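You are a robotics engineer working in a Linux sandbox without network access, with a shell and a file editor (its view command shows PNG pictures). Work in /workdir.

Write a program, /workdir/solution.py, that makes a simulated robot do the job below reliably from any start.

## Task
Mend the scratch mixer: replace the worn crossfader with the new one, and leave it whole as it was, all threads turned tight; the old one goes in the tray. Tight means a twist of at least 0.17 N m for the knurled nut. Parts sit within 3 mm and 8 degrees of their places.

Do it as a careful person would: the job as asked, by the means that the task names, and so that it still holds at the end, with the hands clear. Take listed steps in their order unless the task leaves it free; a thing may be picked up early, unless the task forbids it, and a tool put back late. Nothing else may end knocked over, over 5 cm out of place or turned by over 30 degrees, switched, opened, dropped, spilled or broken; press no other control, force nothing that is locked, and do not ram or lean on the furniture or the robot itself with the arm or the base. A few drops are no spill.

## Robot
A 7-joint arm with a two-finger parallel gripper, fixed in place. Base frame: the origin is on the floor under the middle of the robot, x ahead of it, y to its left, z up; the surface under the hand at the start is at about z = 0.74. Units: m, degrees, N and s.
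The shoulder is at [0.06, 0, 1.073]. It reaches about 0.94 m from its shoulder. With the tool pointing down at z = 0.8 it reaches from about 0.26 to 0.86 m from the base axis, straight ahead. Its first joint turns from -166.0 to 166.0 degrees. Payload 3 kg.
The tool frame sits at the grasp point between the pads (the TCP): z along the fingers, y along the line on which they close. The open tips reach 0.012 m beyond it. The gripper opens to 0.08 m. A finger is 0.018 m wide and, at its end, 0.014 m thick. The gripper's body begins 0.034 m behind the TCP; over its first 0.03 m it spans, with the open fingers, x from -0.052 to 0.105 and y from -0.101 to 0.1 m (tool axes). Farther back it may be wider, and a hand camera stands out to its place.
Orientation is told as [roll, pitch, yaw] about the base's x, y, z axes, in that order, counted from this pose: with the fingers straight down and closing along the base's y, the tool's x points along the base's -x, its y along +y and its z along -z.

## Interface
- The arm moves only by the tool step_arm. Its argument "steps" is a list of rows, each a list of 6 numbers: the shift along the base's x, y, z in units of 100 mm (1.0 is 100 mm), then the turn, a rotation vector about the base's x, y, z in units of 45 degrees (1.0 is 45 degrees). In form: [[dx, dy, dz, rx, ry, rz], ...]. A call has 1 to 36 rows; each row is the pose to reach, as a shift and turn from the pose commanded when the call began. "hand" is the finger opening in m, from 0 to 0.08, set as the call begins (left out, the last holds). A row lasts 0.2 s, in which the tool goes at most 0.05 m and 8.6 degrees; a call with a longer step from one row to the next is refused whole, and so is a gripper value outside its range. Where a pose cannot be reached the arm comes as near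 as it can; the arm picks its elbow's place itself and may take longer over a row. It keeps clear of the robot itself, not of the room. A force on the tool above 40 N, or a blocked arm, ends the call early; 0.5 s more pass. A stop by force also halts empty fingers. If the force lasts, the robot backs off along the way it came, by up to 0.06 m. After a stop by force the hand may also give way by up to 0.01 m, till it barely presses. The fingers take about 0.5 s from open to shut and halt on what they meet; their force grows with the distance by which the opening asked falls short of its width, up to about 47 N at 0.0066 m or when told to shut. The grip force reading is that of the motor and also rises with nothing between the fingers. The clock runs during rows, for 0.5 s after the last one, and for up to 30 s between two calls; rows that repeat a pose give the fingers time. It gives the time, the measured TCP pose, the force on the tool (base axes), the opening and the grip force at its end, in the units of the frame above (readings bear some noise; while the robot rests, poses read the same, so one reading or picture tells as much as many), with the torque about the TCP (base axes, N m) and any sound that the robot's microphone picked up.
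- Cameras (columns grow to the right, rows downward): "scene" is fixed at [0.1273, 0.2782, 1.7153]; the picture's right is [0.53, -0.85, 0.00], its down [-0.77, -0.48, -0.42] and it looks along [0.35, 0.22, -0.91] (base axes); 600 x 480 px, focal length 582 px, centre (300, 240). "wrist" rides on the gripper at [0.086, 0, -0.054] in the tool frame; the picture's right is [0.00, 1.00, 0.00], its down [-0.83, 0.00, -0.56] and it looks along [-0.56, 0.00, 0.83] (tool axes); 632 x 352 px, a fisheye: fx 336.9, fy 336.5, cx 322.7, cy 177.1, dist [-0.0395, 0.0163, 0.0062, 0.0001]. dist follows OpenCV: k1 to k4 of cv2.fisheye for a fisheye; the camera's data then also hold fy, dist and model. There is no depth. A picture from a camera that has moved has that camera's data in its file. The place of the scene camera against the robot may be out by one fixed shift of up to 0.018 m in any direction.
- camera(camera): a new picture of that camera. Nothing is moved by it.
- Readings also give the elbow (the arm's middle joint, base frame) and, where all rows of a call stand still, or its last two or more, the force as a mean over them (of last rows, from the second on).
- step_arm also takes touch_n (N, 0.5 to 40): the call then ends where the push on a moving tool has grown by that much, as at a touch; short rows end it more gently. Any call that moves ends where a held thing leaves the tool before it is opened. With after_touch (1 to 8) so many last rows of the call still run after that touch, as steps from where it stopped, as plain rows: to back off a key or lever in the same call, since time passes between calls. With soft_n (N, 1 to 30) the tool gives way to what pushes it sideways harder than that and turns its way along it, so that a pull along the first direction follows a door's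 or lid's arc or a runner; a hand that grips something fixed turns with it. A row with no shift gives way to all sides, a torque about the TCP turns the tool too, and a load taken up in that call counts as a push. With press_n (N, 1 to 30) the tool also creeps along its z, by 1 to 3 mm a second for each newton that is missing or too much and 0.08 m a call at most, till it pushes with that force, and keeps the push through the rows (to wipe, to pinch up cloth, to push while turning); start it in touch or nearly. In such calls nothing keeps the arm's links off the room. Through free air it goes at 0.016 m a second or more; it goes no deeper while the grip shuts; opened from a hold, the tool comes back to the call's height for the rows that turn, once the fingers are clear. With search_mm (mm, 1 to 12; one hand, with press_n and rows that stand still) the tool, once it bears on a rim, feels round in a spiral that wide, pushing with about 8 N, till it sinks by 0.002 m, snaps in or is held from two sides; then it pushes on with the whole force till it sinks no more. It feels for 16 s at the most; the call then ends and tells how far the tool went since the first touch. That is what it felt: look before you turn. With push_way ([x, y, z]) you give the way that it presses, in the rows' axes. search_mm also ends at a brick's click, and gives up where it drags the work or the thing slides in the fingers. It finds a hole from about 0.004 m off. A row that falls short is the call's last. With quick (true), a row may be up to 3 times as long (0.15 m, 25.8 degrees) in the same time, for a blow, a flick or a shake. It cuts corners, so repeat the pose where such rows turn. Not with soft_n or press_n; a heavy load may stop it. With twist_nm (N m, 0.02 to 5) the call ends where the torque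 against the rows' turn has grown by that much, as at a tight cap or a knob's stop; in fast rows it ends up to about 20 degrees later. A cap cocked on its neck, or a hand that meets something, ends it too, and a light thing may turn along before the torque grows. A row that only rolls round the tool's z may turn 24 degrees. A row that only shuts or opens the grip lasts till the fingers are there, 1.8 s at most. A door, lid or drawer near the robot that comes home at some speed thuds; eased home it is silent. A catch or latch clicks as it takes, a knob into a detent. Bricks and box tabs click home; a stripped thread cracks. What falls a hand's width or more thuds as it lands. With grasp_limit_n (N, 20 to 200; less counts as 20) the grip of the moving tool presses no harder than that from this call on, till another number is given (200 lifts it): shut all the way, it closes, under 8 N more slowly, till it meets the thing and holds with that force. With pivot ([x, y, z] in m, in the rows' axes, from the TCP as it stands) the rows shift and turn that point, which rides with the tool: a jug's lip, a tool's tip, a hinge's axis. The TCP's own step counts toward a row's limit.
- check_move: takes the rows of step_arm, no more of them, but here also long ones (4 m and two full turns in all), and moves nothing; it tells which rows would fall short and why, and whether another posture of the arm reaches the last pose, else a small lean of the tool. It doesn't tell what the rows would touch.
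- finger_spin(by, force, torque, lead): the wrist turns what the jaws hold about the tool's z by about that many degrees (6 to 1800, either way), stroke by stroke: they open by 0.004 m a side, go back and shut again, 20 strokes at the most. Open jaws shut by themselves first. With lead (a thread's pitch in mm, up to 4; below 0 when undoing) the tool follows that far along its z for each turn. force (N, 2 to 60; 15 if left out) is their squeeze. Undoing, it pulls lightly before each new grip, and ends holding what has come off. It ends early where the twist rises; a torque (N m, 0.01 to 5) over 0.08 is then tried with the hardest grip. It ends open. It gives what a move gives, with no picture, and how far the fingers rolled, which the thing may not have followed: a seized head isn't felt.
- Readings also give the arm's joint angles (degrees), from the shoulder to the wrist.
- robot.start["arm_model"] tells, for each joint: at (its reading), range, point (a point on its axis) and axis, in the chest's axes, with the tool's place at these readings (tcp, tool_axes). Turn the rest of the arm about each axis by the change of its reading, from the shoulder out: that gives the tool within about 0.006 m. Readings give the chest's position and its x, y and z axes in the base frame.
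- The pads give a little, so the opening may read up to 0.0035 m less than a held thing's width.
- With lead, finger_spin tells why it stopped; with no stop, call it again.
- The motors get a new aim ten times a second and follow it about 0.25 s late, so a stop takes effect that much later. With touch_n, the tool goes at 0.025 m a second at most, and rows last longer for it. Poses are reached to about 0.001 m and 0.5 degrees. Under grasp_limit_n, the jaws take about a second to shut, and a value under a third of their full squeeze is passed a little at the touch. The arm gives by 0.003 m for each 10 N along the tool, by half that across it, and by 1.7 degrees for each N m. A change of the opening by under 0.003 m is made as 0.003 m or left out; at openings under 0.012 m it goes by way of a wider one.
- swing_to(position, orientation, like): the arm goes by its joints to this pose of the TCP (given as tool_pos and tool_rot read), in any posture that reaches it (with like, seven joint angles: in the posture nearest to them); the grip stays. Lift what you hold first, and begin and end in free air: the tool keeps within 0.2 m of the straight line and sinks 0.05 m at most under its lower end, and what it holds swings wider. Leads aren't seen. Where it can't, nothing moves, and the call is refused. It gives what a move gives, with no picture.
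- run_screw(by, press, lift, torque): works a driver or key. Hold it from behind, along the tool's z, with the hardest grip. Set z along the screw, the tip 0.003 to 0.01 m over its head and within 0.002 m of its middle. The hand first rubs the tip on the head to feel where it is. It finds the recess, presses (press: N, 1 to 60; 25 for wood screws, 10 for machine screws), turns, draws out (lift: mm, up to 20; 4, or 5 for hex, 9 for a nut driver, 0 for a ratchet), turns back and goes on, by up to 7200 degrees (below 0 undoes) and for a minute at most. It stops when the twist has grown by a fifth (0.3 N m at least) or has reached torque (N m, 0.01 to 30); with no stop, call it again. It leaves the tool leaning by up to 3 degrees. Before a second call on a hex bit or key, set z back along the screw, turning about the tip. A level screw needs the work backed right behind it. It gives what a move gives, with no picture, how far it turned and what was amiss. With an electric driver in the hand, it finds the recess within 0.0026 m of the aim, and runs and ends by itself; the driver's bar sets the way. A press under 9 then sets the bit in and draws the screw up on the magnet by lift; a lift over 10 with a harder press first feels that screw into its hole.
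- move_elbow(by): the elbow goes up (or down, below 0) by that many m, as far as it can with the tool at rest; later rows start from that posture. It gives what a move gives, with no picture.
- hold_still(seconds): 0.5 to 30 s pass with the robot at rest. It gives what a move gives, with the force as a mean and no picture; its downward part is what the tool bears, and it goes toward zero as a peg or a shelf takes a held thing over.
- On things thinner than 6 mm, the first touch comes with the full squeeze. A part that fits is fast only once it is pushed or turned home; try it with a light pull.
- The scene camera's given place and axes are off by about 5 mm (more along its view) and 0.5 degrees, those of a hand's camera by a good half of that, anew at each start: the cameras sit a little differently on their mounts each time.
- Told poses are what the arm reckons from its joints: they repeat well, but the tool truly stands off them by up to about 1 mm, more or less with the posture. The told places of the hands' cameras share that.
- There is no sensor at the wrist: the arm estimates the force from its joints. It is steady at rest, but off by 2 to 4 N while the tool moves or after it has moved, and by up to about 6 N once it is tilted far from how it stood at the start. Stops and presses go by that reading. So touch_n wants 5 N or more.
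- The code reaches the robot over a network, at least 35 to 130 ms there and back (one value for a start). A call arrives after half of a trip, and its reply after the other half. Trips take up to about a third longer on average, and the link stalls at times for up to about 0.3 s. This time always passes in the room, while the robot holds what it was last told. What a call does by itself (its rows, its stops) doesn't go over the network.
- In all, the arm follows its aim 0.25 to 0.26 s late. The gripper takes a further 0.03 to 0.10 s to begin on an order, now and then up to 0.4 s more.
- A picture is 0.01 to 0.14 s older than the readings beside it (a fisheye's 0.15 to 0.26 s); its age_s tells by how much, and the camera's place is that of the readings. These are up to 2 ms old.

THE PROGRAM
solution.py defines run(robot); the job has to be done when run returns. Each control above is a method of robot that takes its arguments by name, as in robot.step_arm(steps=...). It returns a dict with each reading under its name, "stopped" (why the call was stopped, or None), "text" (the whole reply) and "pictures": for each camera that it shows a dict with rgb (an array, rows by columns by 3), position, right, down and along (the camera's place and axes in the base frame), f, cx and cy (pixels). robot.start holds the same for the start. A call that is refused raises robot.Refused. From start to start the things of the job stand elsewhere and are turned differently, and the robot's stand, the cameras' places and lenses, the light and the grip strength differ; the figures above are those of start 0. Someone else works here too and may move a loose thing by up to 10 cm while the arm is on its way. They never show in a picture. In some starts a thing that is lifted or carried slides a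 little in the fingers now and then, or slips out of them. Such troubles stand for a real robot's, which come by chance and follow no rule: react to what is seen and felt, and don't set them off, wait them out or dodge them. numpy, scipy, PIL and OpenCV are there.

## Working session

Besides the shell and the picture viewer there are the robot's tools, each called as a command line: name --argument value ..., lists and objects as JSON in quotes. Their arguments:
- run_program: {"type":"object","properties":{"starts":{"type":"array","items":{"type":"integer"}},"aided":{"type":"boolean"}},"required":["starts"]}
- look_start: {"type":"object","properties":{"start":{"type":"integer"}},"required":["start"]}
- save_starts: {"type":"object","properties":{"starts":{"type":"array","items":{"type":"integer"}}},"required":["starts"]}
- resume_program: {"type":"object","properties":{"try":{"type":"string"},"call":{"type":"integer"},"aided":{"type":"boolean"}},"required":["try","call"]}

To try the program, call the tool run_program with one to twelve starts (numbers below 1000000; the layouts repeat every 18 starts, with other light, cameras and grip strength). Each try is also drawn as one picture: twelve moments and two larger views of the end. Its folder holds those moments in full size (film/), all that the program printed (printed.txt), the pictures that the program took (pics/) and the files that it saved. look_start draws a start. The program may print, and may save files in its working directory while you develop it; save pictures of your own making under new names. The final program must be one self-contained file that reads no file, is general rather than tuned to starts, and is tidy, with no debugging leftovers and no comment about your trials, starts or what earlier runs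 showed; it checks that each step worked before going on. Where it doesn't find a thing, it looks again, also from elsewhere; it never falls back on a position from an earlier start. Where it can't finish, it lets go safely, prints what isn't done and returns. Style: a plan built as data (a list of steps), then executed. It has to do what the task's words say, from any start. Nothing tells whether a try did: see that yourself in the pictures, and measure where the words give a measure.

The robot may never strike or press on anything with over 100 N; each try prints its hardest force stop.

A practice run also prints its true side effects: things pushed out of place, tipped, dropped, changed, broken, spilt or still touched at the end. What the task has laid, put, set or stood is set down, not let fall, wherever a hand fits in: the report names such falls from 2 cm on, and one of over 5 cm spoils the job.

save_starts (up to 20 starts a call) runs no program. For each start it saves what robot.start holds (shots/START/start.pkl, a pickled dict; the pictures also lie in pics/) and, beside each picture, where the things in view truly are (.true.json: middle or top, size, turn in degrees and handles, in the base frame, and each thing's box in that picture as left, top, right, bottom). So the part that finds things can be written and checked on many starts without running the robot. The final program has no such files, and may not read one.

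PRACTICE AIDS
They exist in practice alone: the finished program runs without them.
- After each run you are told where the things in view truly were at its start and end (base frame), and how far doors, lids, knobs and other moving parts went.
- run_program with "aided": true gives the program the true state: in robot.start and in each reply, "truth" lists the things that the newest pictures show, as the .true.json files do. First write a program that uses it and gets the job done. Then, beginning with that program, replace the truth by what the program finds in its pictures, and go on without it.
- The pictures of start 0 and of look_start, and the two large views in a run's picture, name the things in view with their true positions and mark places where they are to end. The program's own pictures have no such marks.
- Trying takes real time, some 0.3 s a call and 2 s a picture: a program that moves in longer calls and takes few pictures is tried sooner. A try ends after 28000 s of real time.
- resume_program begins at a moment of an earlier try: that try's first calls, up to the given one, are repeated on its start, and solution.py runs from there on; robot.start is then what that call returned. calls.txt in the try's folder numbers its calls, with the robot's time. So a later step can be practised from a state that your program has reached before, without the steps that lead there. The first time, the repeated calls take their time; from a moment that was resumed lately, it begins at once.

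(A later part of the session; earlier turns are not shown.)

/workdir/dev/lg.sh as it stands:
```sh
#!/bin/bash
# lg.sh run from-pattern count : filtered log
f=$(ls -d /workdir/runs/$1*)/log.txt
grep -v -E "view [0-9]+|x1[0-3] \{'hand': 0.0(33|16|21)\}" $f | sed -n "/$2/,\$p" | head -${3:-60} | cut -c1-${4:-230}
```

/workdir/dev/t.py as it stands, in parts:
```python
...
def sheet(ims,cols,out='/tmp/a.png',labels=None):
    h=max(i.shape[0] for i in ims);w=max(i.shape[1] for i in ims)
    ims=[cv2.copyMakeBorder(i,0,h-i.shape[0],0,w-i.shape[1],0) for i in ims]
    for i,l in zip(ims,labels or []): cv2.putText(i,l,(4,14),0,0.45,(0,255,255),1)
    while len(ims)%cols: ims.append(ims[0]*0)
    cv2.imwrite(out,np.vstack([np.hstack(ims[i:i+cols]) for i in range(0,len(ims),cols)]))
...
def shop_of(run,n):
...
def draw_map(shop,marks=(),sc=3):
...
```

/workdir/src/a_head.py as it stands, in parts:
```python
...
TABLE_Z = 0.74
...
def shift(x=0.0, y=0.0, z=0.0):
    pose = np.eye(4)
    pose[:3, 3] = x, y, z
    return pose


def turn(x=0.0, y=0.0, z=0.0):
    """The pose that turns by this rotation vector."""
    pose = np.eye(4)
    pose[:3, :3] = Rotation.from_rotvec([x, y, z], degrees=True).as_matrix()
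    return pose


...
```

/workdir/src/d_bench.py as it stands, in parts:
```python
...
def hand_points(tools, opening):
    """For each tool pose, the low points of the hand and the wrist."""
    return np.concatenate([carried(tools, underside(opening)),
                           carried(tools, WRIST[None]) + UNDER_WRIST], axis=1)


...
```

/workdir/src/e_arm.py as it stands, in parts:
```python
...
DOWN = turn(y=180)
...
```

```bash
cd /workdir; dev/lg.sh 023_start16 "^\[186" 200 230 | grep -v "x1[0-9] {'hand': 0.0\(33\|16\)" | head -90
```

```text
[186  315.2]    x1  [454.7, 346.4, 862.4] [0.1, -0.1, 82.1] F [-0.5, 0.2, -0.7] gap 23.7 
[186  315.2] >>>>> DROP left nut (454.7 346.2 847.1 yaw -97.9 tilt 0.1)
[187  316.5]    x1 {'hand': 0.044} [454.7, 346.6, 872.5] [0.1, -0.1, 82.1] F [-0.1, -0.9, -0.7] gap 43.8 
[187  316.5] !!!!! SETBACK the left nut slipped out of the fingers
[188  317.4]    x2  [454.5, 346.6, 877.4] [0.1, -0.1, 82.2] F [0.3, -0.4, -0.4] gap 43.8 
[189  318.4]    x2 {'hand': 0.08} [455.5, 347.2, 868.7] [-0.1, 0.1, 91.2] F [0.1, -0.6, 1.1] gap 79.7 
[190  318.4] mixer 0.73 (454.7 296.4 740.0 yaw -89.1 tilt 0.0) TRUE d=[-0.3, -0.4, 0.5] yaw -89.0 tilt 0
[190  318.4] standoff left nut 4.9 [0.79, 0.79, 0.79] TRUE d=[-0.1, -0.6, -4.5] yaw -105.0 tilt 0
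[191  319.5]    x2 {'hand': 0.08} [454.2, 348.1, 869.3] [-0.2, 0.2, 91.1] F [-1.1, -0.1, 0.6] gap 79.7 
[192  319.5] mixer 0.68 (455.0 296.2 740.0 yaw -89.0 tilt 0.0) TRUE d=[0.0, -0.5, 0.5] yaw -89.0 tilt 0
[192  319.5] standoff left nut 4.8 [0.78, 0.79, 0.79] TRUE d=[0.2, -0.8, -4.5] yaw -105.0 tilt 0
[193  320.6]    x2 {'hand': 0.045} [454.0, 347.1, 869.3] [-0.2, 0.1, 91.1] F [-1.1, -1.1, 0.5] gap 44.8 
[194  323.6]    x12 {'touch_n': 7} [454.7, 347.1, 834.0] [0.2, -0.2, 91.1] F [-1.1, -1.9, 0.4] gap 44.8 
[195  324.5]    x1 {'hand': 0} [454.2, 347.2, 834.1] [0.1, -0.2, 91.1] F [-1.5, -2.2, 0.7] gap 24.0 
[196  326.6]    x7 {'hand': 0.033} [454.1, 347.5, 833.5] [0.1, 0.1, -42.7] F [-1.1, -1.1, 0.0] gap 33.0 
[216  389.2]    x7 {'hand': 0.033} [454.6, 346.8, 839.8] [0.2, -0.3, 82.0] F [-0.8, -2.5, 0.4] gap 33.6 
[217  390.2]    x1 {'hand': 0} [453.6, 347.2, 839.8] [0.2, -0.3, 82.2] F [-3.3, -1.3, 1.4] gap 23.4 
[218  391.5]    x7 {'touch_n': 11} [453.0, 346.6, 839.7] [0.2, -0.3, 82.3] F [-2.0, -0.6, 0.5] gap 23.4 stopped in row 4: TOUCH
[219  392.2]    x1  [453.0, 346.6, 839.7] [0.0, -0.3, 82.2] F [-3.6, -2.3, 1.4] gap 23.4 
[220  393.2]    x1 {'hand': 0.045} [454.4, 347.0, 840.1] [0.0, -0.3, 82.2] F [-1.2, -0.5, 0.1] gap 45.4 
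[220  393.2] !!!!! SETBACK the left nut is still held fast
[221  394.2]    x1 {'hand': 0.0614} [454.4, 347.0, 840.1] [0.0, -0.3, 82.2] F [-1.2, -0.5, 0.1] gap 61.4 
[222  395.3]    x3  [454.3, 346.6, 865.6] [0.0, -0.3, 82.2] F [-0.8, 0.0, -0.3] gap 61.4 
[223  396.3]    x2 {'hand': 0.08} [454.3, 347.0, 869.7] [0.0, -0.3, 90.8] F [-0.2, -1.4, -0.3] gap 80.0 
[224  396.3] mixer 0.65 (454.5 294.6 740.0 yaw -88.4 tilt 0.0) TRUE d=[0.5, -0.3, 0.5] yaw -89.0 tilt 0
[224  396.3] standoff left nut 4.6 [0.82, 0.82, 0.82] TRUE d=[0.1, -0.5, -4.5] yaw -102.0 tilt 0
[225  397.4]    x2 {'hand': 0.045} [453.5, 345.3, 869.1] [0.3, -0.1, 91.6] F [0.2, -0.7, -0.4] gap 45.1 
[226  400.4]    x12 {'touch_n': 7} [453.4, 345.9, 834.0] [0.3, -0.1, 91.7] F [-0.8, -0.4, -0.4] gap 45.1 
[227  401.3]    x1 {'hand': 0} [453.0, 345.7, 833.8] [0.1, 0.2, 91.6] F [-0.5, -0.5, -0.3] gap 24.0 
[228  403.7]    x7 {'hand': 0.033} [453.0, 345.0, 834.0] [0.1, 0.3, -43.4] F [0.2, -1.0, 0.1] gap 33.0 
[248  465.9]    x7 {'hand': 0.033} [453.2, 345.3, 839.2] [0.1, 0.0, 82.0] F [0.5, -0.8, 0.3] gap 33.6 
[249  466.9]    x1 {'hand': 0} [452.6, 346.0, 839.6] [0.2, 0.0, 82.1] F [-3.0, -0.6, 1.0] gap 23.4 
[250  468.1]    x7 {'touch_n': 11} [452.1, 345.2, 839.6] [0.2, 0.0, 82.1] F [-3.8, -2.9, 1.4] gap 23.4 stopped in row 3: TOUCH
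[251  468.9]    x1  [452.1, 345.2, 839.6] [0.2, 0.0, 82.1] F [-3.7, -3.1, 1.3] gap 23.4 
[252  469.9]    x1 {'hand': 0.045} [452.8, 345.7, 839.3] [0.1, 0.0, 82.1] F [-0.2, 0.1, 0.4] gap 45.4 
[252  469.9] !!!!! SETBACK the left nut is still held fast
[253  470.8]    x1 {'hand': 0.0614} [452.8, 345.6, 839.2] [0.1, 0.0, 82.1] F [-0.1, 0.1, 0.5] gap 61.4 
[254  472.0]    x3  [452.7, 345.5, 864.6] [0.1, 0.0, 82.1] F [-1.5, 0.2, -0.4] gap 61.4 
[255  472.9]    x2 {'hand': 0.08} [452.8, 345.4, 869.2] [0.1, 0.1, 91.7] F [0.1, -1.5, -0.4] gap 80.0 
[256  472.9] mixer 0.65 (453.6 293.5 740.0 yaw -88.0 tilt 0.0) TRUE d=[0.6, 0.2, 0.5] yaw -88.0 tilt 0
[256  472.9] standoff left nut 4.4 [0.82, 0.82, 0.82] TRUE d=[-0.2, -0.6, -4.5] yaw -102.0 tilt 0
[257  474.1]    x2 {'hand': 0.045} [451.7, 344.8, 867.8] [0.1, 0.1, 92.1] F [0.2, -1.2, -0.1] gap 45.1 
[258  477.0]    x12 {'touch_n': 7} [452.0, 344.7, 833.8] [0.1, 0.1, 92.1] F [-1.3, -0.7, 1.2] gap 45.1 
[259  478.0]    x1 {'hand': 0} [452.1, 344.7, 833.9] [0.1, 0.1, 92.1] F [-0.5, -0.5, 1.2] gap 24.0 
[260  480.1]    x7 {'hand': 0.033} [452.1, 344.5, 833.5] [0.1, 0.0, -43.1] F [-1.3, 0.5, -0.2] gap 33.0 
[280  542.7]    x7 {'hand': 0.033} [451.8, 343.8, 839.5] [-0.3, 0.1, 82.1] F [-0.4, 0.0, 0.4] gap 33.6 
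[281  543.7]    x1 {'hand': 0} [451.2, 344.2, 839.5] [-0.2, 0.0, 82.2] F [-2.5, -0.1, 0.4] gap 23.4 
[282  545.6]    x7 {'touch_n': 11} [452.0, 344.0, 858.0] [-0.2, 0.0, 82.3] F [-1.1, -1.8, -0.2] gap 23.0 
[283  546.8]    x3  [452.0, 344.5, 877.8] [-0.2, 0.0, 82.2] F [0.7, -0.4, 1.0] gap 23.0 
[284  546.8] chose cost 0.15 (best 0.15) (484.9 128.8 756.0 yaw -90.0 tilt 180.0) wind 30
[285  550.4]    x12  [484.4, 129.0, 812.2] [0.0, 0.2, 89.7] F [-1.0, -0.8, -0.7] gap 23.0 
[286  550.4] in hand left nut True [0.52, 0.8, 0.3] off [0.1 0.2 6.2] [ 0.2  0.1 -0. ] TRUE d=[0.2, -0.1, -0.5] yaw -94.0 tilt 0
[287  551.4]    x2  [485.1, 128.5, 786.9] [0.0, -0.3, 90.1] F [-1.5, -0.4, 0.6] gap 23.0 
[288  552.4]    x2 {'touch_n': 7} [485.1, 128.6, 782.0] [0.0, -0.3, 90.1] F [-1.4, -0.9, -0.3] gap 23.0 
[288  552.4] >>>>> DROP left nut (484.9 128.6 759.8 yaw -89.9 tilt 0.2)
[289  553.2]    x1 {'hand': 0.044} [485.0, 128.5, 778.9] [0.0, -0.3, 90.1] F [-1.2, -0.8, 0.4] gap 44.2 
[289  553.2] !!!!! SETBACK the left nut slipped out of the fingers
[290  555.1]    x7  [485.0, 128.9, 864.8] [0.0, -0.3, 90.1] F [-0.3, -0.5, 0.6] gap 44.2 
[291  555.1] chose cost 0.01 (best 0.01) (484.8 128.5 865.0 yaw -120.2 tilt 180.0) wind 0
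[292  556.4]    x3 {'hand': 0.08} [485.1, 128.6, 864.9] [0.2, -0.1, 59.7] F [0.3, -0.4, -1.0] gap 80.0 
[293  556.4] shows left nut False 0.39 (479.4 120.7 756.7 yaw -88.8 tilt 0.2) TRUE d=[-5.7, -8.3, 16.2] yaw -93.0 tilt 0
[293  556.4] sightings left nut [('0.45', '(488.0 138.4 745.4 yaw -17.7 tilt 47.0)')]
[293  556.4] shows left nut False 0.44 (487.8 138.5 745.4 yaw -16.5 tilt 47.0) TRUE d=[1.3, 4.2, 2.5] yaw -93.0 tilt 0
[294  556.4] chose cost 0.02 (best 0.02) (460.8 104.7 940.0 yaw -135.1 tilt 180.0) wind -13
[295  558.8]    x5 {'hand': 0.08} [460.6, 105.1, 940.2] [-0.2, 0.3, 44.8] F [-1.5, -1.3, -0.1] gap 80.0 
[296  558.8] sightings left nut [('0.51', '(488.9 137.7 745.4 yaw -25.6 tilt 47.0)'), ('0.48', '(529.3 250.9 800.4 yaw 21.1 tilt 47.0)'), ('0.43', '(508.1 242.7 800.4 yaw 63.0 tilt 47.0)'), ('0.41', '(549.4 282.7 800.4 yaw 97.2 ti
[297  558.8] chose cost 0.01 (best 0.01) (486.5 132.7 865.0 yaw -119.7 tilt 180.0) wind 0
[298  562.1]    x3 {'hand': 0.08} [487.0, 132.9, 865.3] [0.1, 0.0, 60.1] F [-1.0, -1.7, -1.0] gap 80.0 
[299  562.1] shows left nut True 0.58 (489.1 137.0 745.4 yaw -27.0 tilt 47.0) TRUE d=[1.6, 3.1, 2.5] yaw -93.0 tilt 0
[299  562.1] none of cost 1.64
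[300  562.1] chose cost 0.41 (best 0.41) (486.0 130.8 756.4 yaw -117.0 tilt 180.0) wind 3
[301  563.8]    x2 {'hand': 0.045} [485.8, 130.4, 811.1] [0.2, -0.1, 63.1] F [-0.2, -1.6, 0.1] gap 45.1 
[302  563.8] shows left nut False 0.31 (488.4 135.3 745.4 yaw -27.8 tilt 47.0) TRUE d=[0.8, 1.5, 2.5] yaw -93.0 tilt 0
[302  563.8] !!!!! SETBACK the left nut is no longer where it was
[303  564.9]    x1 {'hand': 0.0611} [485.8, 130.4, 811.1] [0.2, -0.1, 63.1] F [-0.2, -1.5, 0.2] gap 61.1 
[304  566.5]    x5  [486.0, 130.8, 865.0] [0.1, -0.1, 63.1] F [0.1, -1.0, -0.2] gap 61.1 
[305  566.5] chose cost 0.01 (best 0.01) (486.6 132.1 865.0 yaw -119.8 tilt 180.0) wind 0
[306  567.5]    x2 {'hand': 0.08} [487.2, 132.5, 865.0] [-0.3, 0.1, 60.4] F [-0.6, -0.9, -0.4] gap 80.0 
[307  567.5] shows left nut True 0.55 (489.5 137.4 745.4 yaw -26.8 tilt 47.0) TRUE d=[2.0, 3.5, 2.5] yaw -93.0 tilt 0
[307  567.5] none of cost 1.63
[308  567.5] chose cost 0.41 (best 0.41) (486.3 131.1 756.4 yaw -116.8 tilt 180.0) wind 3
[309  568.7]    x2 {'hand': 0.045} [485.7, 131.1, 812.0] [0.1, 0.0, 63.0] F [-1.2, -0.4, 1.8] gap 45.1 
[310  568.7] shows left nut False 0.13 (490.9 136.5 745.4 yaw -38.3 tilt 47.0) TRUE d=[2.4, 3.2, 2.5] yaw -93.0 tilt 0
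[310  568.7] !!!!! SETBACK the left nut is no longer where it was
[311  569.8]    x1 {'hand': 0.0611} [485.7, 131.1, 812.0] [0.1, 0.0, 63.0] F [-1.1, -0.4, 1.6] gap 61.1 
[312  571.3]    x5  [486.4, 130.8, 865.1] [0.1, 0.0, 63.0] F [-1.4, -0.3, 0.9] gap 61.1 
[313  571.3] chose cost 0.01 (best 0.01) (487.0 132.5 865.0 yaw -119.8 tilt 180.0) wind 0
[314  572.4]    x2 {'hand': 0.08} [487.3, 132.7, 865.0] [0.2, 0.0, 60.2] F [-0.4, -1.2, 0.9] gap 80.0 
[315  572.4] shows left nut True 0.57 (489.5 137.2 745.4 yaw -27.3 tilt 47.0) TRUE d=[2.0, 3.3, 2.5] yaw -93.0 tilt 0
[315  572.4] none of cost 1.65
```

```bash
cd /workdir; dev/lg.sh 023_start17 "^\[241" 400 210 | grep -E "DROP|SETBACK|shows|in hand|chose|none of|TOUCH|stopped|heard" | head -120
```

```text
[241  400.7] >>>>> DROP new fader (429.1 116.1 851.5 yaw 169.4 tilt 0.2)
[242  402.1]    x1 {'hand': 0.041499999999999995} [427.7, 144.0, 864.7] [0.2, 0.2, -2.6] F [0.3, 1.0, -1.2] gap 41.4 heard: thud
[242  402.1] !!!!! SETBACK the new fader slipped out of the fingers
[244  403.1] chose cost 0.08 (best 0.08) (427.7 144.0 865.0 yaw -161.4 tilt 180.0) wind -45
[246  404.5] shows new fader False 0.00 None False
[246  404.5] shows new fader True 0.60 (425.0 157.4 748.0 yaw -2.0 tilt 47.0) TRUE d=[-0.2, -0.9, -0.1] yaw 178.0 tilt 47
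[246  404.5] none of cost 1.06
[247  404.5] chose cost 0.27 (best 0.27) (424.8 152.4 757.0 yaw -92.0 tilt 180.0) wind 23
[249  407.4] shows new fader True 0.69 (424.7 157.6 748.0 yaw -2.0 tilt 47.0) TRUE d=[-0.5, -0.8, -0.1] yaw 178.0 tilt 47
[253  412.7] in hand new fader True [0.75, 0.84, 0.84] off [-0.   0.  -0.5] [0. 0. 0.] TRUE d=[-0.2, -0.8, -0.1] yaw 178.0 tilt 47
[255  414.5] chose cost 0.63 (best 0.63) (447.8 77.8 759.9 yaw 135.0 tilt 171.0) wind -100
[257  418.0] in hand new fader True [0.84, 0.82, 0.82] off [-0.   0.  -0.5] [0. 0. 0.] TRUE d=[0.9, -0.9, -0.1] yaw -135.0 tilt 47
[259  422.2]    x12 {'touch_n': 7} [448.7, 77.5, 756.9] [0.1, -0.1, 135.0] F [-0.2, -0.6, -0.8] gap 73.4 stopped in row 11: TOUCH
[262  424.9] shows new fader True 0.81 (444.8 80.7 748.0 yaw 45.1 tilt 47.1) TRUE d=[0.1, -0.5, -0.1] yaw -135.0 tilt 47
[263  424.9] chose cost 0.01 (best 0.01) (450.1 75.5 865.0 yaw -125.5 tilt 180.0) wind 0
[265  427.6] shows new fader True 0.61 (444.6 80.7 748.0 yaw 45.1 tilt 47.1) TRUE d=[-0.1, -0.6, -0.1] yaw -135.0 tilt 47
[266  427.6] chose cost 0.27 (best 0.27) (447.5 77.9 759.9 yaw 135.0 tilt 170.9) wind -100
[268  431.1] shows new fader True 0.79 (444.9 80.4 748.0 yaw 45.0 tilt 47.1) TRUE d=[0.2, -0.9, -0.1] yaw -135.0 tilt 47
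[272  437.1] in hand new fader True [0.85, 0.87, 0.87] off [0.3 0.  0.2] [0. 0. 0.] TRUE d=[0.9, -0.1, -0.1] yaw -135.0 tilt 47
[274  438.9] chose cost 0.29 (best 0.29) (427.6 110.6 766.4 yaw -100.0 tilt 142.0) wind 20
[275  438.9] chose cost 0.01 (best 0.01) (428.6 116.3 865.0 yaw -119.8 tilt 180.0) wind 0
[277  442.6] in hand new fader True [0.76, 0.76, 0.8] off [0.3 0.  0.2] [0. 0. 0.] TRUE d=[1.0, 1.5, 0.4] yaw -30.0 tilt 38
[277  442.6] shows right nut True 0.83 (428.9 114.7 740.0 yaw -108.7 tilt 0.1) TRUE d=[-0.1, -1.4, -0.5] yaw -132.0 tilt 0
[278  442.6] chose cost 0.28 (best 0.28) (427.9 108.9 766.4 yaw -100.0 tilt 142.0) wind 21
[279  445.0] >>>>> DROP new fader (428.9 114.6 854.0 yaw 170.0 tilt 0.3)
[280  445.9]    x1 {'hand': 0.08} [427.8, 109.0, 843.1] [0.3, -38.2, 80.3] F [-0.4, -0.1, -1.9] gap 79.9 heard: thud
[280  445.9] !!!!! SETBACK the new fader slipped out of the fingers
[282  447.1] chose cost 0.02 (best 0.02) (428.8 114.8 865.0 yaw -165.0 tilt 180.0) wind -45
[284  449.8] shows new fader False 0.00 None False
[284  449.8] shows new fader True 0.71 (411.3 146.4 751.0 yaw 140.8 tilt 90.0) TRUE d=[-0.3, -0.8, 0.0] yaw -39.0 tilt 90
[284  449.8] none of cost 2.76
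[285  449.8] chose cost 0.59 (best 0.59) (415.7 151.8 766.0 yaw -39.2 tilt 180.0) wind 76
[287  453.5] shows new fader True 0.78 (411.4 146.3 751.0 yaw 141.0 tilt 90.0) TRUE d=[-0.2, -0.8, 0.0] yaw -39.0 tilt 90
[290  458.8]    x1 {'hand': 0} [415.1, 151.7, 767.0] [0.4, 0.2, 140.9] F [0.2, -1.0, 2.2] gap 36.4 stopped in row 1: the force on the tool passed its limit at 44 N (the readings are from after the stop); the co
[290  458.8] !!!!! SETBACK the fingers missed the new fader
[293  462.1] chose cost 0.01 (best 0.01) (417.8 154.2 865.0 yaw -114.7 tilt 180.0) wind 0
[295  464.1] shows new fader True 0.72 (412.2 145.2 751.0 yaw 140.9 tilt 90.0) TRUE d=[0.5, -0.9, 0.0] yaw -39.0 tilt 90
[295  464.1] none of cost 2.79
[296  464.1] chose cost 0.53 (best 0.53) (416.6 150.7 759.0 yaw -129.1 tilt 180.0) wind -14
[298  465.5] shows new fader True 0.66 (412.0 145.4 751.0 yaw 141.0 tilt 90.0) TRUE d=[0.3, -0.8, 0.0] yaw -39.0 tilt 90
[302  471.3] in hand new fader True [0.78, 0.73, 0.72] off [-0.2  0.   0.1] [0. 0. 0.] TRUE d=[-0.6, 0.2, 0.0] yaw -39.0 tilt 90
[303  472.6] >>>>> DROP new fader (412.2 145.2 778.7 yaw 141.2 tilt 89.9)
[304  473.9] !!!!! SETBACK the new fader slipped out of the fingers
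[306  475.8] chose cost 0.01 (best 0.01) (418.6 153.5 865.0 yaw -114.9 tilt 180.0) wind 0
[308  477.0] shows new fader False 0.25 (397.8 132.3 791.8 yaw 141.1 tilt 89.9) TRUE d=[-14.8, -12.8, 40.8] yaw -39.0 tilt 90
[308  477.0] shows new fader True 0.70 (413.1 145.1 751.0 yaw 140.8 tilt 90.0) TRUE d=[0.5, -0.1, 0.0] yaw -39.0 tilt 90
[308  477.0] none of cost 2.66
[309  477.0] chose cost 0.41 (best 0.41) (417.5 150.5 766.0 yaw -39.2 tilt 180.0) wind 76
[311  480.1] shows new fader True 0.78 (413.1 145.0 751.0 yaw 141.0 tilt 90.0) TRUE d=[0.4, -0.1, 0.0] yaw -39.0 tilt 90
[313  484.7]    x12 {'touch_n': 7} [417.6, 151.1, 767.2] [0.2, 0.1, 141.1] F [-0.6, 1.5, 4.3] gap 40.0 stopped in row 12: TOUCH
[315  485.7] in hand new fader True [0.85, 0.82, 0.82] off [0.2 0.  2. ] [0. 0. 0.] TRUE d=[0.7, 0.1, -0.0] yaw -39.0 tilt 90
[318  487.6] chose cost 2.00 (best 1.96) (413.1 -141.0 757.0 yaw -150.0 tilt 128.0) wind 4
[320  492.5] in hand new fader True [0.86, 0.86, 0.79] off [-1.3  0.   2.6] [ 0.4 -1.6  0.2] TRUE d=[0.5, 1.1, -0.5] yaw -60.0 tilt 90
[322  496.5]    x12 {'touch_n': 7} [409.5, -143.9, 769.1] [0.6, 1.6, 120.1] F [0.9, -0.6, -0.9] gap 13.0 stopped in row 10: TOUCH
[325  499.2] shows new fader True 0.83 (403.5 -147.7 751.0 yaw 120.2 tilt 90.2) TRUE d=[0.2, 0.4, -0.0] yaw -60.0 tilt 90
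[326  499.2] chose cost 0.01 (best 0.01) (412.2 -142.6 865.0 yaw -154.1 tilt 180.0) wind 0
[328  502.5] shows new fader True 0.77 (402.9 -148.1 751.0 yaw 120.4 tilt 90.2) TRUE d=[-0.4, 0.0, -0.0] yaw -60.0 tilt 90
[329  502.5] chose cost 0.76 (best 0.76) (412.4 -142.5 757.0 yaw -149.6 tilt 127.8) wind 4
[331  505.3] shows new fader True 0.82 (403.3 -148.4 751.0 yaw 120.2 tilt 90.2) TRUE d=[0.0, -0.3, -0.0] yaw -60.0 tilt 90
[333  509.3]    x12 {'touch_n': 7} [413.6, -142.5, 767.9] [0.6, 52.3, 30.6] F [0.1, 1.4, -0.2] gap 79.9 stopped in row 10: TOUCH
[333  509.3] !!!!! SETBACK the fingers met something on their way to the new fader
[335  511.5] chose cost 0.01 (best 0.01) (412.0 -143.3 865.0 yaw -154.2 tilt 180.0) wind 0
[337  513.3] shows new fader True 0.78 (402.7 -148.3 751.0 yaw 120.3 tilt 90.2) TRUE d=[-0.6, -0.2, -0.0] yaw -60.0 tilt 90
[338  513.3] chose cost 0.76 (best 0.76) (412.2 -142.7 757.0 yaw -149.7 tilt 127.8) wind 4
[340  515.8] shows new fader True 0.82 (403.3 -148.5 751.0 yaw 120.2 tilt 90.2) TRUE d=[0.0, -0.4, -0.0] yaw -60.0 tilt 90
[342  519.8]    x12 {'touch_n': 7} [413.7, -142.9, 768.0] [0.1, 52.2, 30.1] F [-0.8, 1.8, 0.5] gap 79.9 stopped in row 10: TOUCH
[342  519.8] !!!!! SETBACK the fingers met something on their way to the new fader
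[344  522.0] chose cost 0.01 (best 0.01) (412.0 -143.4 865.0 yaw -154.2 tilt 180.0) wind 0
[346  523.8] shows new fader True 0.79 (403.0 -148.0 751.0 yaw 120.2 tilt 90.2) TRUE d=[-0.3, 0.1, -0.0] yaw -60.0 tilt 90
[346  523.8] none of cost 39.98
[347  523.8] chose cost 5.43 (best 5.43) (409.1 -144.4 766.0 yaw 120.2 tilt 179.8) wind -85
[349  526.5] shows new fader True 0.83 (403.5 -147.7 751.0 yaw 120.1 tilt 90.2) TRUE d=[0.2, 0.4, -0.0] yaw -60.0 tilt 90
[353  531.8] in hand new fader True [0.87, 0.87, 0.8] off [-0.9 -0.2  1.4] [-0.4  0.4  0.1] TRUE d=[0.9, -1.2, -1.4] yaw -60.0 tilt 90
[355  533.6] chose cost 1.64 (best 1.64) (445.2 58.0 757.0 yaw -15.0 tilt 128.0) wind 113
[357  539.0] in hand new fader True [0.82, 0.77, 0.76] off [ 0.7  0.  -0.3] [-0.7 -1.1  0.2] TRUE d=[-0.5, 0.2, -0.6] yaw 75.0 tilt 90
[359  543.2]    x12 {'touch_n': 7} [449.3, 58.1, 766.3] [-0.7, 1.0, 75.1] F [0.4, 0.3, -1.8] gap 13.0 stopped in row 11: TOUCH
[362  545.9] shows new fader True 0.76 (456.0 54.9 751.0 yaw -105.0 tilt 90.0) TRUE d=[0.2, -0.4, -0.0] yaw 75.0 tilt 90
[363  545.9] chose cost 0.01 (best 0.01) (446.2 57.6 865.0 yaw -127.7 tilt 180.0) wind 0
[365  547.9] shows new fader True 0.67 (455.8 54.9 751.0 yaw -105.0 tilt 90.0) TRUE d=[0.0, -0.5, -0.0] yaw 75.0 tilt 90
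[365  547.9] none of cost 1.09
[366  547.9] chose cost 0.28 (best 0.28) (449.0 56.7 766.0 yaw -105.0 tilt 179.9) wind 23
[368  550.5] shows new fader True 0.76 (456.1 55.3 751.0 yaw -105.0 tilt 90.0) TRUE d=[0.3, -0.1, -0.0] yaw 75.0 tilt 90
[372  555.9] in hand new fader True [0.83, 0.83, 0.83] off [-0.3  0.  -0.7] [0. 0. 0.] TRUE d=[0.3, -0.0, -0.0] yaw 75.0 tilt 90
[374  557.7] chose cost 1.70 (best 1.70) (445.2 58.0 757.0 yaw -15.0 tilt 128.0) wind 113
[376  559.4] in hand new fader True [0.83, 0.83, 0.82] off [-0.3  0.  -0.7] [0. 0. 0.] TRUE d=[-0.2, -0.2, 0.2] yaw 75.0 tilt 90
[378  563.5]    x12 {'touch_n': 7} [448.8, 56.8, 765.2] [0.2, 0.1, 75.2] F [0.8, 0.6, 0.1] gap 13.0 stopped in row 11: TOUCH
[381  566.2] shows new fader True 0.78 (455.7 55.4 751.0 yaw -104.6 tilt 89.8) TRUE d=[-0.0, -0.1, 0.0] yaw 75.0 tilt 90
[382  566.2] chose cost 0.01 (best 0.01) (446.0 57.9 865.0 yaw -127.6 tilt 180.0) wind 0
[384  568.2] shows new fader True 0.70 (455.4 54.7 751.0 yaw -104.6 tilt 89.8) TRUE d=[-0.3, -0.8, 0.0] yaw 75.0 tilt 90
[384  568.2] none of cost 1.11
[385  568.2] chose cost 0.29 (best 0.29) (448.7 56.4 766.0 yaw -104.6 tilt 179.8) wind 23
[387  570.3] shows new fader True 0.77 (455.4 54.6 751.0 yaw -104.6 tilt 89.8) TRUE d=[-0.4, -0.9, 0.0] yaw 75.0 tilt 90
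[391  575.7] in hand new fader True [0.83, 0.84, 0.84] off [-0.2  0.   0.3] [0. 0. 0.] TRUE d=[-0.5, -0.9, 0.0] yaw 75.0 tilt 90
[393  577.7] chose cost 1.68 (best 1.68) (445.2 58.0 757.0 yaw -15.0 tilt 128.0) wind 113
[395  579.4] in hand new fader True [0.84, 0.85, 0.84] off [-0.2  0.   0.3] [0. 0. 0.] TRUE d=[-0.4, -1.0, 0.2] yaw 75.0 tilt 91
[397  583.6]    x12 {'touch_n': 7} [449.2, 56.4, 766.4] [0.1, 0.0, 75.0] F [0.0, 0.8, 0.8] gap 13.0 stopped in row 11: TOUCH
[400  586.3] shows new fader True 0.78 (456.5 55.2 751.0 yaw -105.1 tilt 89.9) TRUE d=[-0.2, -0.2, 0.0] yaw 75.0 tilt 90
[401  586.3] chose cost 0.01 (best 0.01) (446.8 57.8 865.0 yaw -127.6 tilt 180.0) wind 0
[403  588.3] shows new fader True 0.66 (456.4 54.9 751.0 yaw -105.0 tilt 89.9) TRUE d=[-0.4, -0.5, 0.0] yaw 75.0 tilt 90
[403  588.3] none of cost 1.08
[404  588.3] chose cost 0.29 (best 0.29) (449.6 56.7 766.0 yaw -105.0 tilt 179.9) wind 23
[406  591.0] shows new fader True 0.77 (456.3 55.1 751.0 yaw -105.1 tilt 89.9) TRUE d=[-0.4, -0.3, 0.0] yaw 75.0 tilt 90
[410  596.3] in hand new fader True [0.83, 0.83, 0.83] off [0.3 0.  0.3] [0. 0. 0.] TRUE d=[-0.5, -0.3, 0.0] yaw 75.0 tilt 90
[411  597.8]    x5  [449.0, 57.1, 811.8] [0.4, 0.1, 75.1] F [-0.2, -0.2, -1.5] gap 0.0 stopped in row 4: the held thing left the tool; the commanded pose is now the measured one
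[411  597.8] !!!!! SETBACK the new fader slipped out of the fingers
[413  599.5] chose cost 0.01 (best 0.01) (445.8 57.6 865.0 yaw -127.6 tilt 180.0) wind 0
[415  600.9] shows new fader False 0.19 (434.4 47.3 796.5 yaw -105.2 tilt 89.6) TRUE d=[-9.3, -11.1, 45.5] yaw 75.0 tilt 90
[415  600.9] shows new fader True 0.64 (443.9 58.1 751.0 yaw -105.3 tilt 90.0) TRUE d=[0.2, -0.2, 0.0] yaw 75.0 tilt 90
[415  600.9] none of cost 1.61
[416  600.9] chose cost 0.10 (best 0.10) (437.2 59.9 766.0 yaw -105.3 tilt 180.0) wind 22
[418  603.5] shows new fader True 0.77 (443.8 57.8 751.0 yaw -105.2 tilt 90.0) TRUE d=[0.0, -0.6, 0.0] yaw 75.0 tilt 90
[422  608.9] in hand new fader True [0.84, 0.82, 0.82] off [-0.3  0.   0.1] [0. 0. 0.] TRUE d=[-0.5, -0.4, 0.0] yaw 75.0 tilt 90
[424  610.7] chose cost 1.68 (best 1.68) (445.2 58.0 757.0 yaw -15.0 tilt 128.0) wind 113
[426  612.5] in hand new fader True [0.82, 0.85, 0.84] off [-0.3  0.   0.1] [0. 0. 0.] TRUE d=[-0.3, -0.8, 0.3] yaw 75.0 tilt 90
[428  616.8]    x12 {'touch_n': 7} [449.1, 56.4, 766.2] [0.0, 0.0, 75.3] F [0.0, 0.1, -0.7] gap 13.0 stopped in row 11: TOUCH
[431  619.4] shows new fader True 0.78 (455.9 55.0 751.0 yaw -104.8 tilt 90.0) TRUE d=[0.1, -0.4, 0.0] yaw 75.0 tilt 90
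[432  619.4] chose cost 0.01 (best 0.01) (446.1 57.6 865.0 yaw -127.6 tilt 180.0) wind 0
[434  621.5] shows new fader True 0.67 (456.0 55.1 751.0 yaw -104.8 tilt 90.0) TRUE d=[0.3, -0.4, 0.0] yaw 75.0 tilt 90
[434  621.5] none of cost 1.09
[435  621.5] chose cost 0.28 (best 0.28) (449.3 56.8 766.0 yaw -104.8 tilt 180.0) wind 23
```

View /workdir/runs/023_start14/film.png

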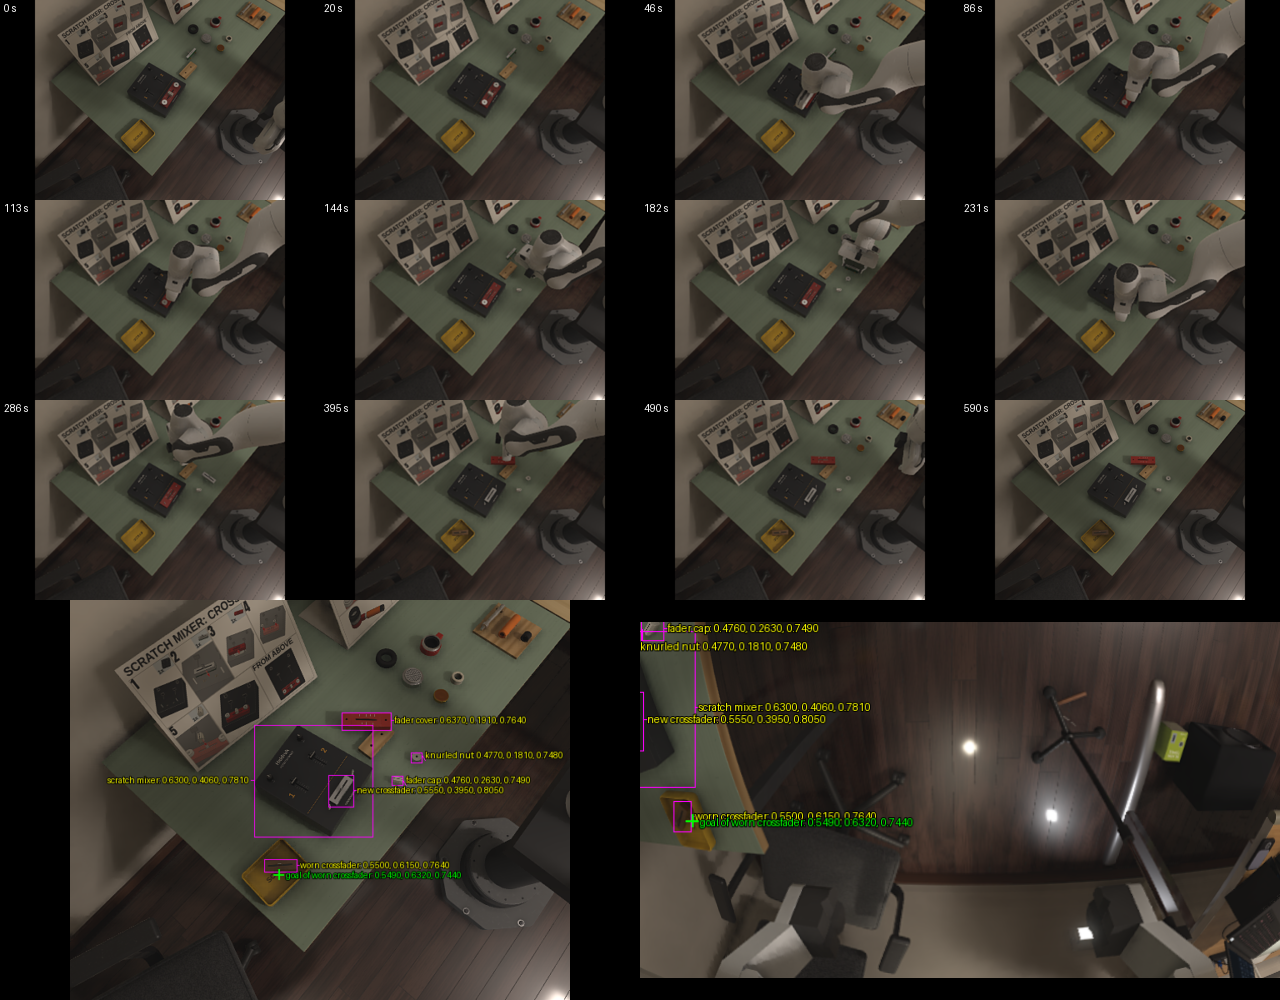

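```bash
cd /workdir; grep -B3 "gap 13\.[0-9]" runs/017_start*/log.txt | grep -E "touch_n.*gap (39|40)" | cut -c1-200; echo; dev/lg.sh 023_start17 "^\[287" 6 330; grep "view" runs/023_start17/log.txt | awk '$1 ~ /28[0-9]|33[0-9]/' | head; cat > /tmp/x.py <<'E'
exec(open('/workdir/dev/t.py').read())
import re
log=open('/workdir/runs/023_start17/log.txt').read()
ns=[int(m.group(2)) for m in re.finditer(r'\[ *(\d+) +[\d.]+\]\s+view (\d+)',log) if int(m.group(1)) in (287,328,331)]
ims=[]
for n in ns:
    shop,v=shop_of('023_start17',n)
    ims.append(np.uint8((v.rgb*200/np.percentile(v.rgb,99)).clip(0,255))[...,::-1].copy())
t=shift(.4136,-.1425,.7679)@turn(z=30.6)@turn(y=52.3)@DOWN
hp=hand_points(t[None],.08)[0]
m=draw_map(shop,[(hp[hp[:,2]<TABLE_Z+.04],(255,255,255))],sc=2); ims.append(m)
sheet(ims,2)
E
python3 /tmp/x.py
```

```text
runs/017_start1/log.txt-[ 89  147.5]    x8 {'touch_n': 7} [725.4, 286.1, 766.2] [-0.3, 0.1, 156.5] F [-0.6, -0.1, 1.8] gap 39.6 
runs/017_start10/log.txt-[ 89  141.7]    x7 {'touch_n': 7} [634.4, -326.6, 766.4] [-0.2, -0.2, -18.4] F [0.3, -1.5, 1.0] gap 40.0 
runs/017_start11/log.txt-[105  167.3]    x7 {'touch_n': 7} [724.2, 213.3, 765.7] [0.0, 0.0, -1.9] F [0.3, -1.0, 0.7] gap 40.0 
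runs/017_start12/log.txt-[ 89  154.6]    x7 {'touch_n': 7} [394.8, 239.5, 766.6] [-0.1, -0.1, 35.5] F [-0.5, 0.8, -0.3] gap 39.6 
runs/017_start2/log.txt-[ 89  149.8]    x8 {'touch_n': 7} [465.2, 370.5, 765.9] [0.0, -0.1, -7.8] F [-0.3, -1.4, 0.2] gap 40.0 
runs/017_start5/log.txt-[ 89  148.6]    x7 {'touch_n': 7} [482.5, 93.5, 765.8] [0.0, 0.0, 109.5] F [1.1, 2.8, 2.9] gap 39.6 
runs/017_start6/log.txt-[ 89  146.2]    x7 {'touch_n': 7} [620.9, 200.7, 766.4] [-0.1, 0.1, 41.3] F [-1.3, 0.5, -0.3] gap 39.8 
runs/017_start8/log.txt-[ 89  151.7]    x8 {'touch_n': 7} [576.7, 272.0, 765.9] [0.1, 0.0, -10.0] F [-1.0, 1.6, 1.2] gap 39.9 
runs/017_start9/log.txt-[ 89  158.7]    x8 {'touch_n': 7} [739.7, 8.7, 765.7] [0.2, -0.2, 109.3] F [1.1, -1.6, 0.1] gap 40.1 

[287  453.5] shows new fader True 0.78 (411.4 146.3 751.0 yaw 141.0 tilt 90.0) TRUE d=[-0.2, -0.8, 0.0] yaw -39.0 tilt 90
[288  454.8]    x2 {'hand': 0.04} [416.3, 151.7, 800.7] [0.0, 0.0, 141.0] F [-0.1, 0.2, -0.6] gap 40.0 
[289  457.9]    x12 {'touch_n': 7} [415.5, 152.1, 767.1] [0.1, 0.0, 141.0] F [-0.3, -0.4, 4.3] gap 40.0 
[290  458.8]    x1 {'hand': 0} [415.1, 151.7, 767.0] [0.4, 0.2, 140.9] F [0.2, -1.0, 2.2] gap 36.4 stopped in row 1: the force on the tool passed its limit at 44 N (the readings are from after the stop); the commanded pose is now the measured one
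[290  458.8] !!!!! SETBACK the fingers missed the new fader
[291  459.9]    x1 {'hand': 0.0524} [415.2, 152.0, 767.0] [0.3, 0.2, 140.9] F [1.5, -1.1, -1.5] gap 52.2 
[284  449.8]    view 62 wrist
[287  453.5]    view 63 wrist
[331  505.3]    view 73 wrist
[337  513.3]    view 74 wrist
```

View /tmp/a.png

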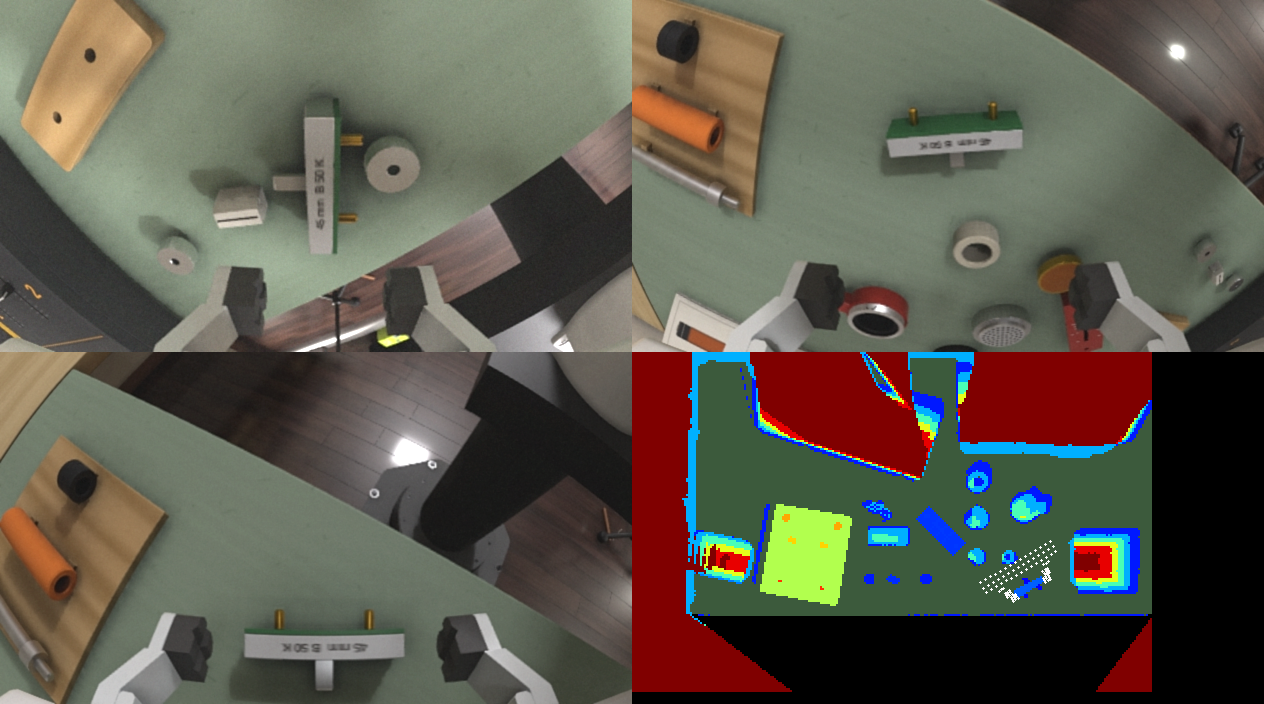

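```bash
cd /workdir; grep -l "left the tool" runs/*/log.txt; for f in $(grep -l "left the tool" runs/0[12]*/log.txt); do echo "== $f"; grep -B7 -A3 "left the tool" $f | grep -v view | cut -c1-210; done | head -70; echo; grep -h "in hand" runs/017_*/log.txt | awk '{for(i=1;i<=NF;i++) if($i=="off") print}' | grep -E "off \[[^]]* ([3-9]|[1-9][0-9])\.[0-9]*\]" | cut -c1-170 | head
```

```text
runs/017_start8/log.txt
runs/023_start17/log.txt
== runs/017_start8/log.txt
[101  166.1] shows new fader True 0.65 (728.8 110.7 751.0 yaw -150.2 tilt 89.7) TRUE d=[-0.2, 0.5, 0.1] yaw -150.0 tilt 90
[103  169.1]    x10 {'hand': 0.08} [723.3, 120.0, 811.5] [0.0, 51.7, 119.6] F [1.0, -0.3, -1.2] gap 80.0 
[104  169.1] shows new fader True 0.76 (728.0 110.7 751.0 yaw -150.2 tilt 89.7) TRUE d=[-1.0, 0.5, 0.1] yaw -150.0 tilt 90
[105  170.3]    x2 {'hand': 0.08} [722.9, 120.3, 792.2] [0.0, 51.6, 120.1] F [0.4, -1.1, -2.5] gap 80.0 
[106  172.6]    x8 {'touch_n': 7} [722.9, 120.6, 757.2] [0.0, 51.6, 120.1] F [2.5, -1.2, -1.9] gap 80.0 
[107  174.1]    x1 {'hand': 0} [722.7, 120.3, 757.3] [0.1, 51.7, 119.8] F [1.8, -0.9, -2.0] gap 73.5 
[108  175.7]    x5  [722.7, 120.3, 812.3] [0.1, 51.6, 119.9] F [1.2, -0.6, -4.1] gap 30.9 stopped in row 5: the held thing left the tool; the commanded pose is now the measured one
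[108  175.7] !!!!! SETBACK the new fader slipped out of the fingers
[109  176.7]    x1 {'hand': 0.0469} [722.6, 120.2, 812.4] [0.2, 51.6, 119.9] F [1.3, -0.8, -3.6] gap 46.6 
[110  178.4]    x5  [722.4, 120.2, 864.9] [0.2, 51.6, 119.9] F [0.6, -1.1, -2.1] gap 46.6 
== runs/023_start17/log.txt
[406  591.0] shows new fader True 0.77 (456.3 55.1 751.0 yaw -105.1 tilt 89.9) TRUE d=[-0.4, -0.3, 0.0] yaw 75.0 tilt 90
[407  592.2]    x2 {'hand': 0.04} [449.5, 57.0, 800.9] [-0.2, 0.1, 75.1] F [1.5, 0.1, -0.7] gap 40.0 
[408  595.3]    x12 {'touch_n': 7} [449.6, 57.2, 766.3] [-0.1, 0.1, 75.1] F [-1.4, 0.3, -1.2] gap 40.0 
[409  596.3]    x1 {'hand': 0} [449.7, 57.2, 766.3] [0.4, 0.1, 75.1] F [-1.9, -0.1, -1.6] gap 13.0 
[410  596.3] in hand new fader True [0.83, 0.83, 0.83] off [0.3 0.  0.3] [0. 0. 0.] TRUE d=[-0.5, -0.3, 0.0] yaw 75.0 tilt 90
[411  597.8]    x5  [449.0, 57.1, 811.8] [0.4, 0.1, 75.1] F [-0.2, -0.2, -1.5] gap 0.0 stopped in row 4: the held thing left the tool; the commanded pose is now the measured one
[411  597.8] !!!!! SETBACK the new fader slipped out of the fingers
[412  599.5]    x5  [448.9, 56.9, 864.8] [0.3, 0.2, 75.1] F [-0.3, 0.6, -1.2] gap 0.0 
[413  599.5] chose cost 0.01 (best 0.01) (445.8 57.6 865.0 yaw -127.6 tilt 180.0) wind 0
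```

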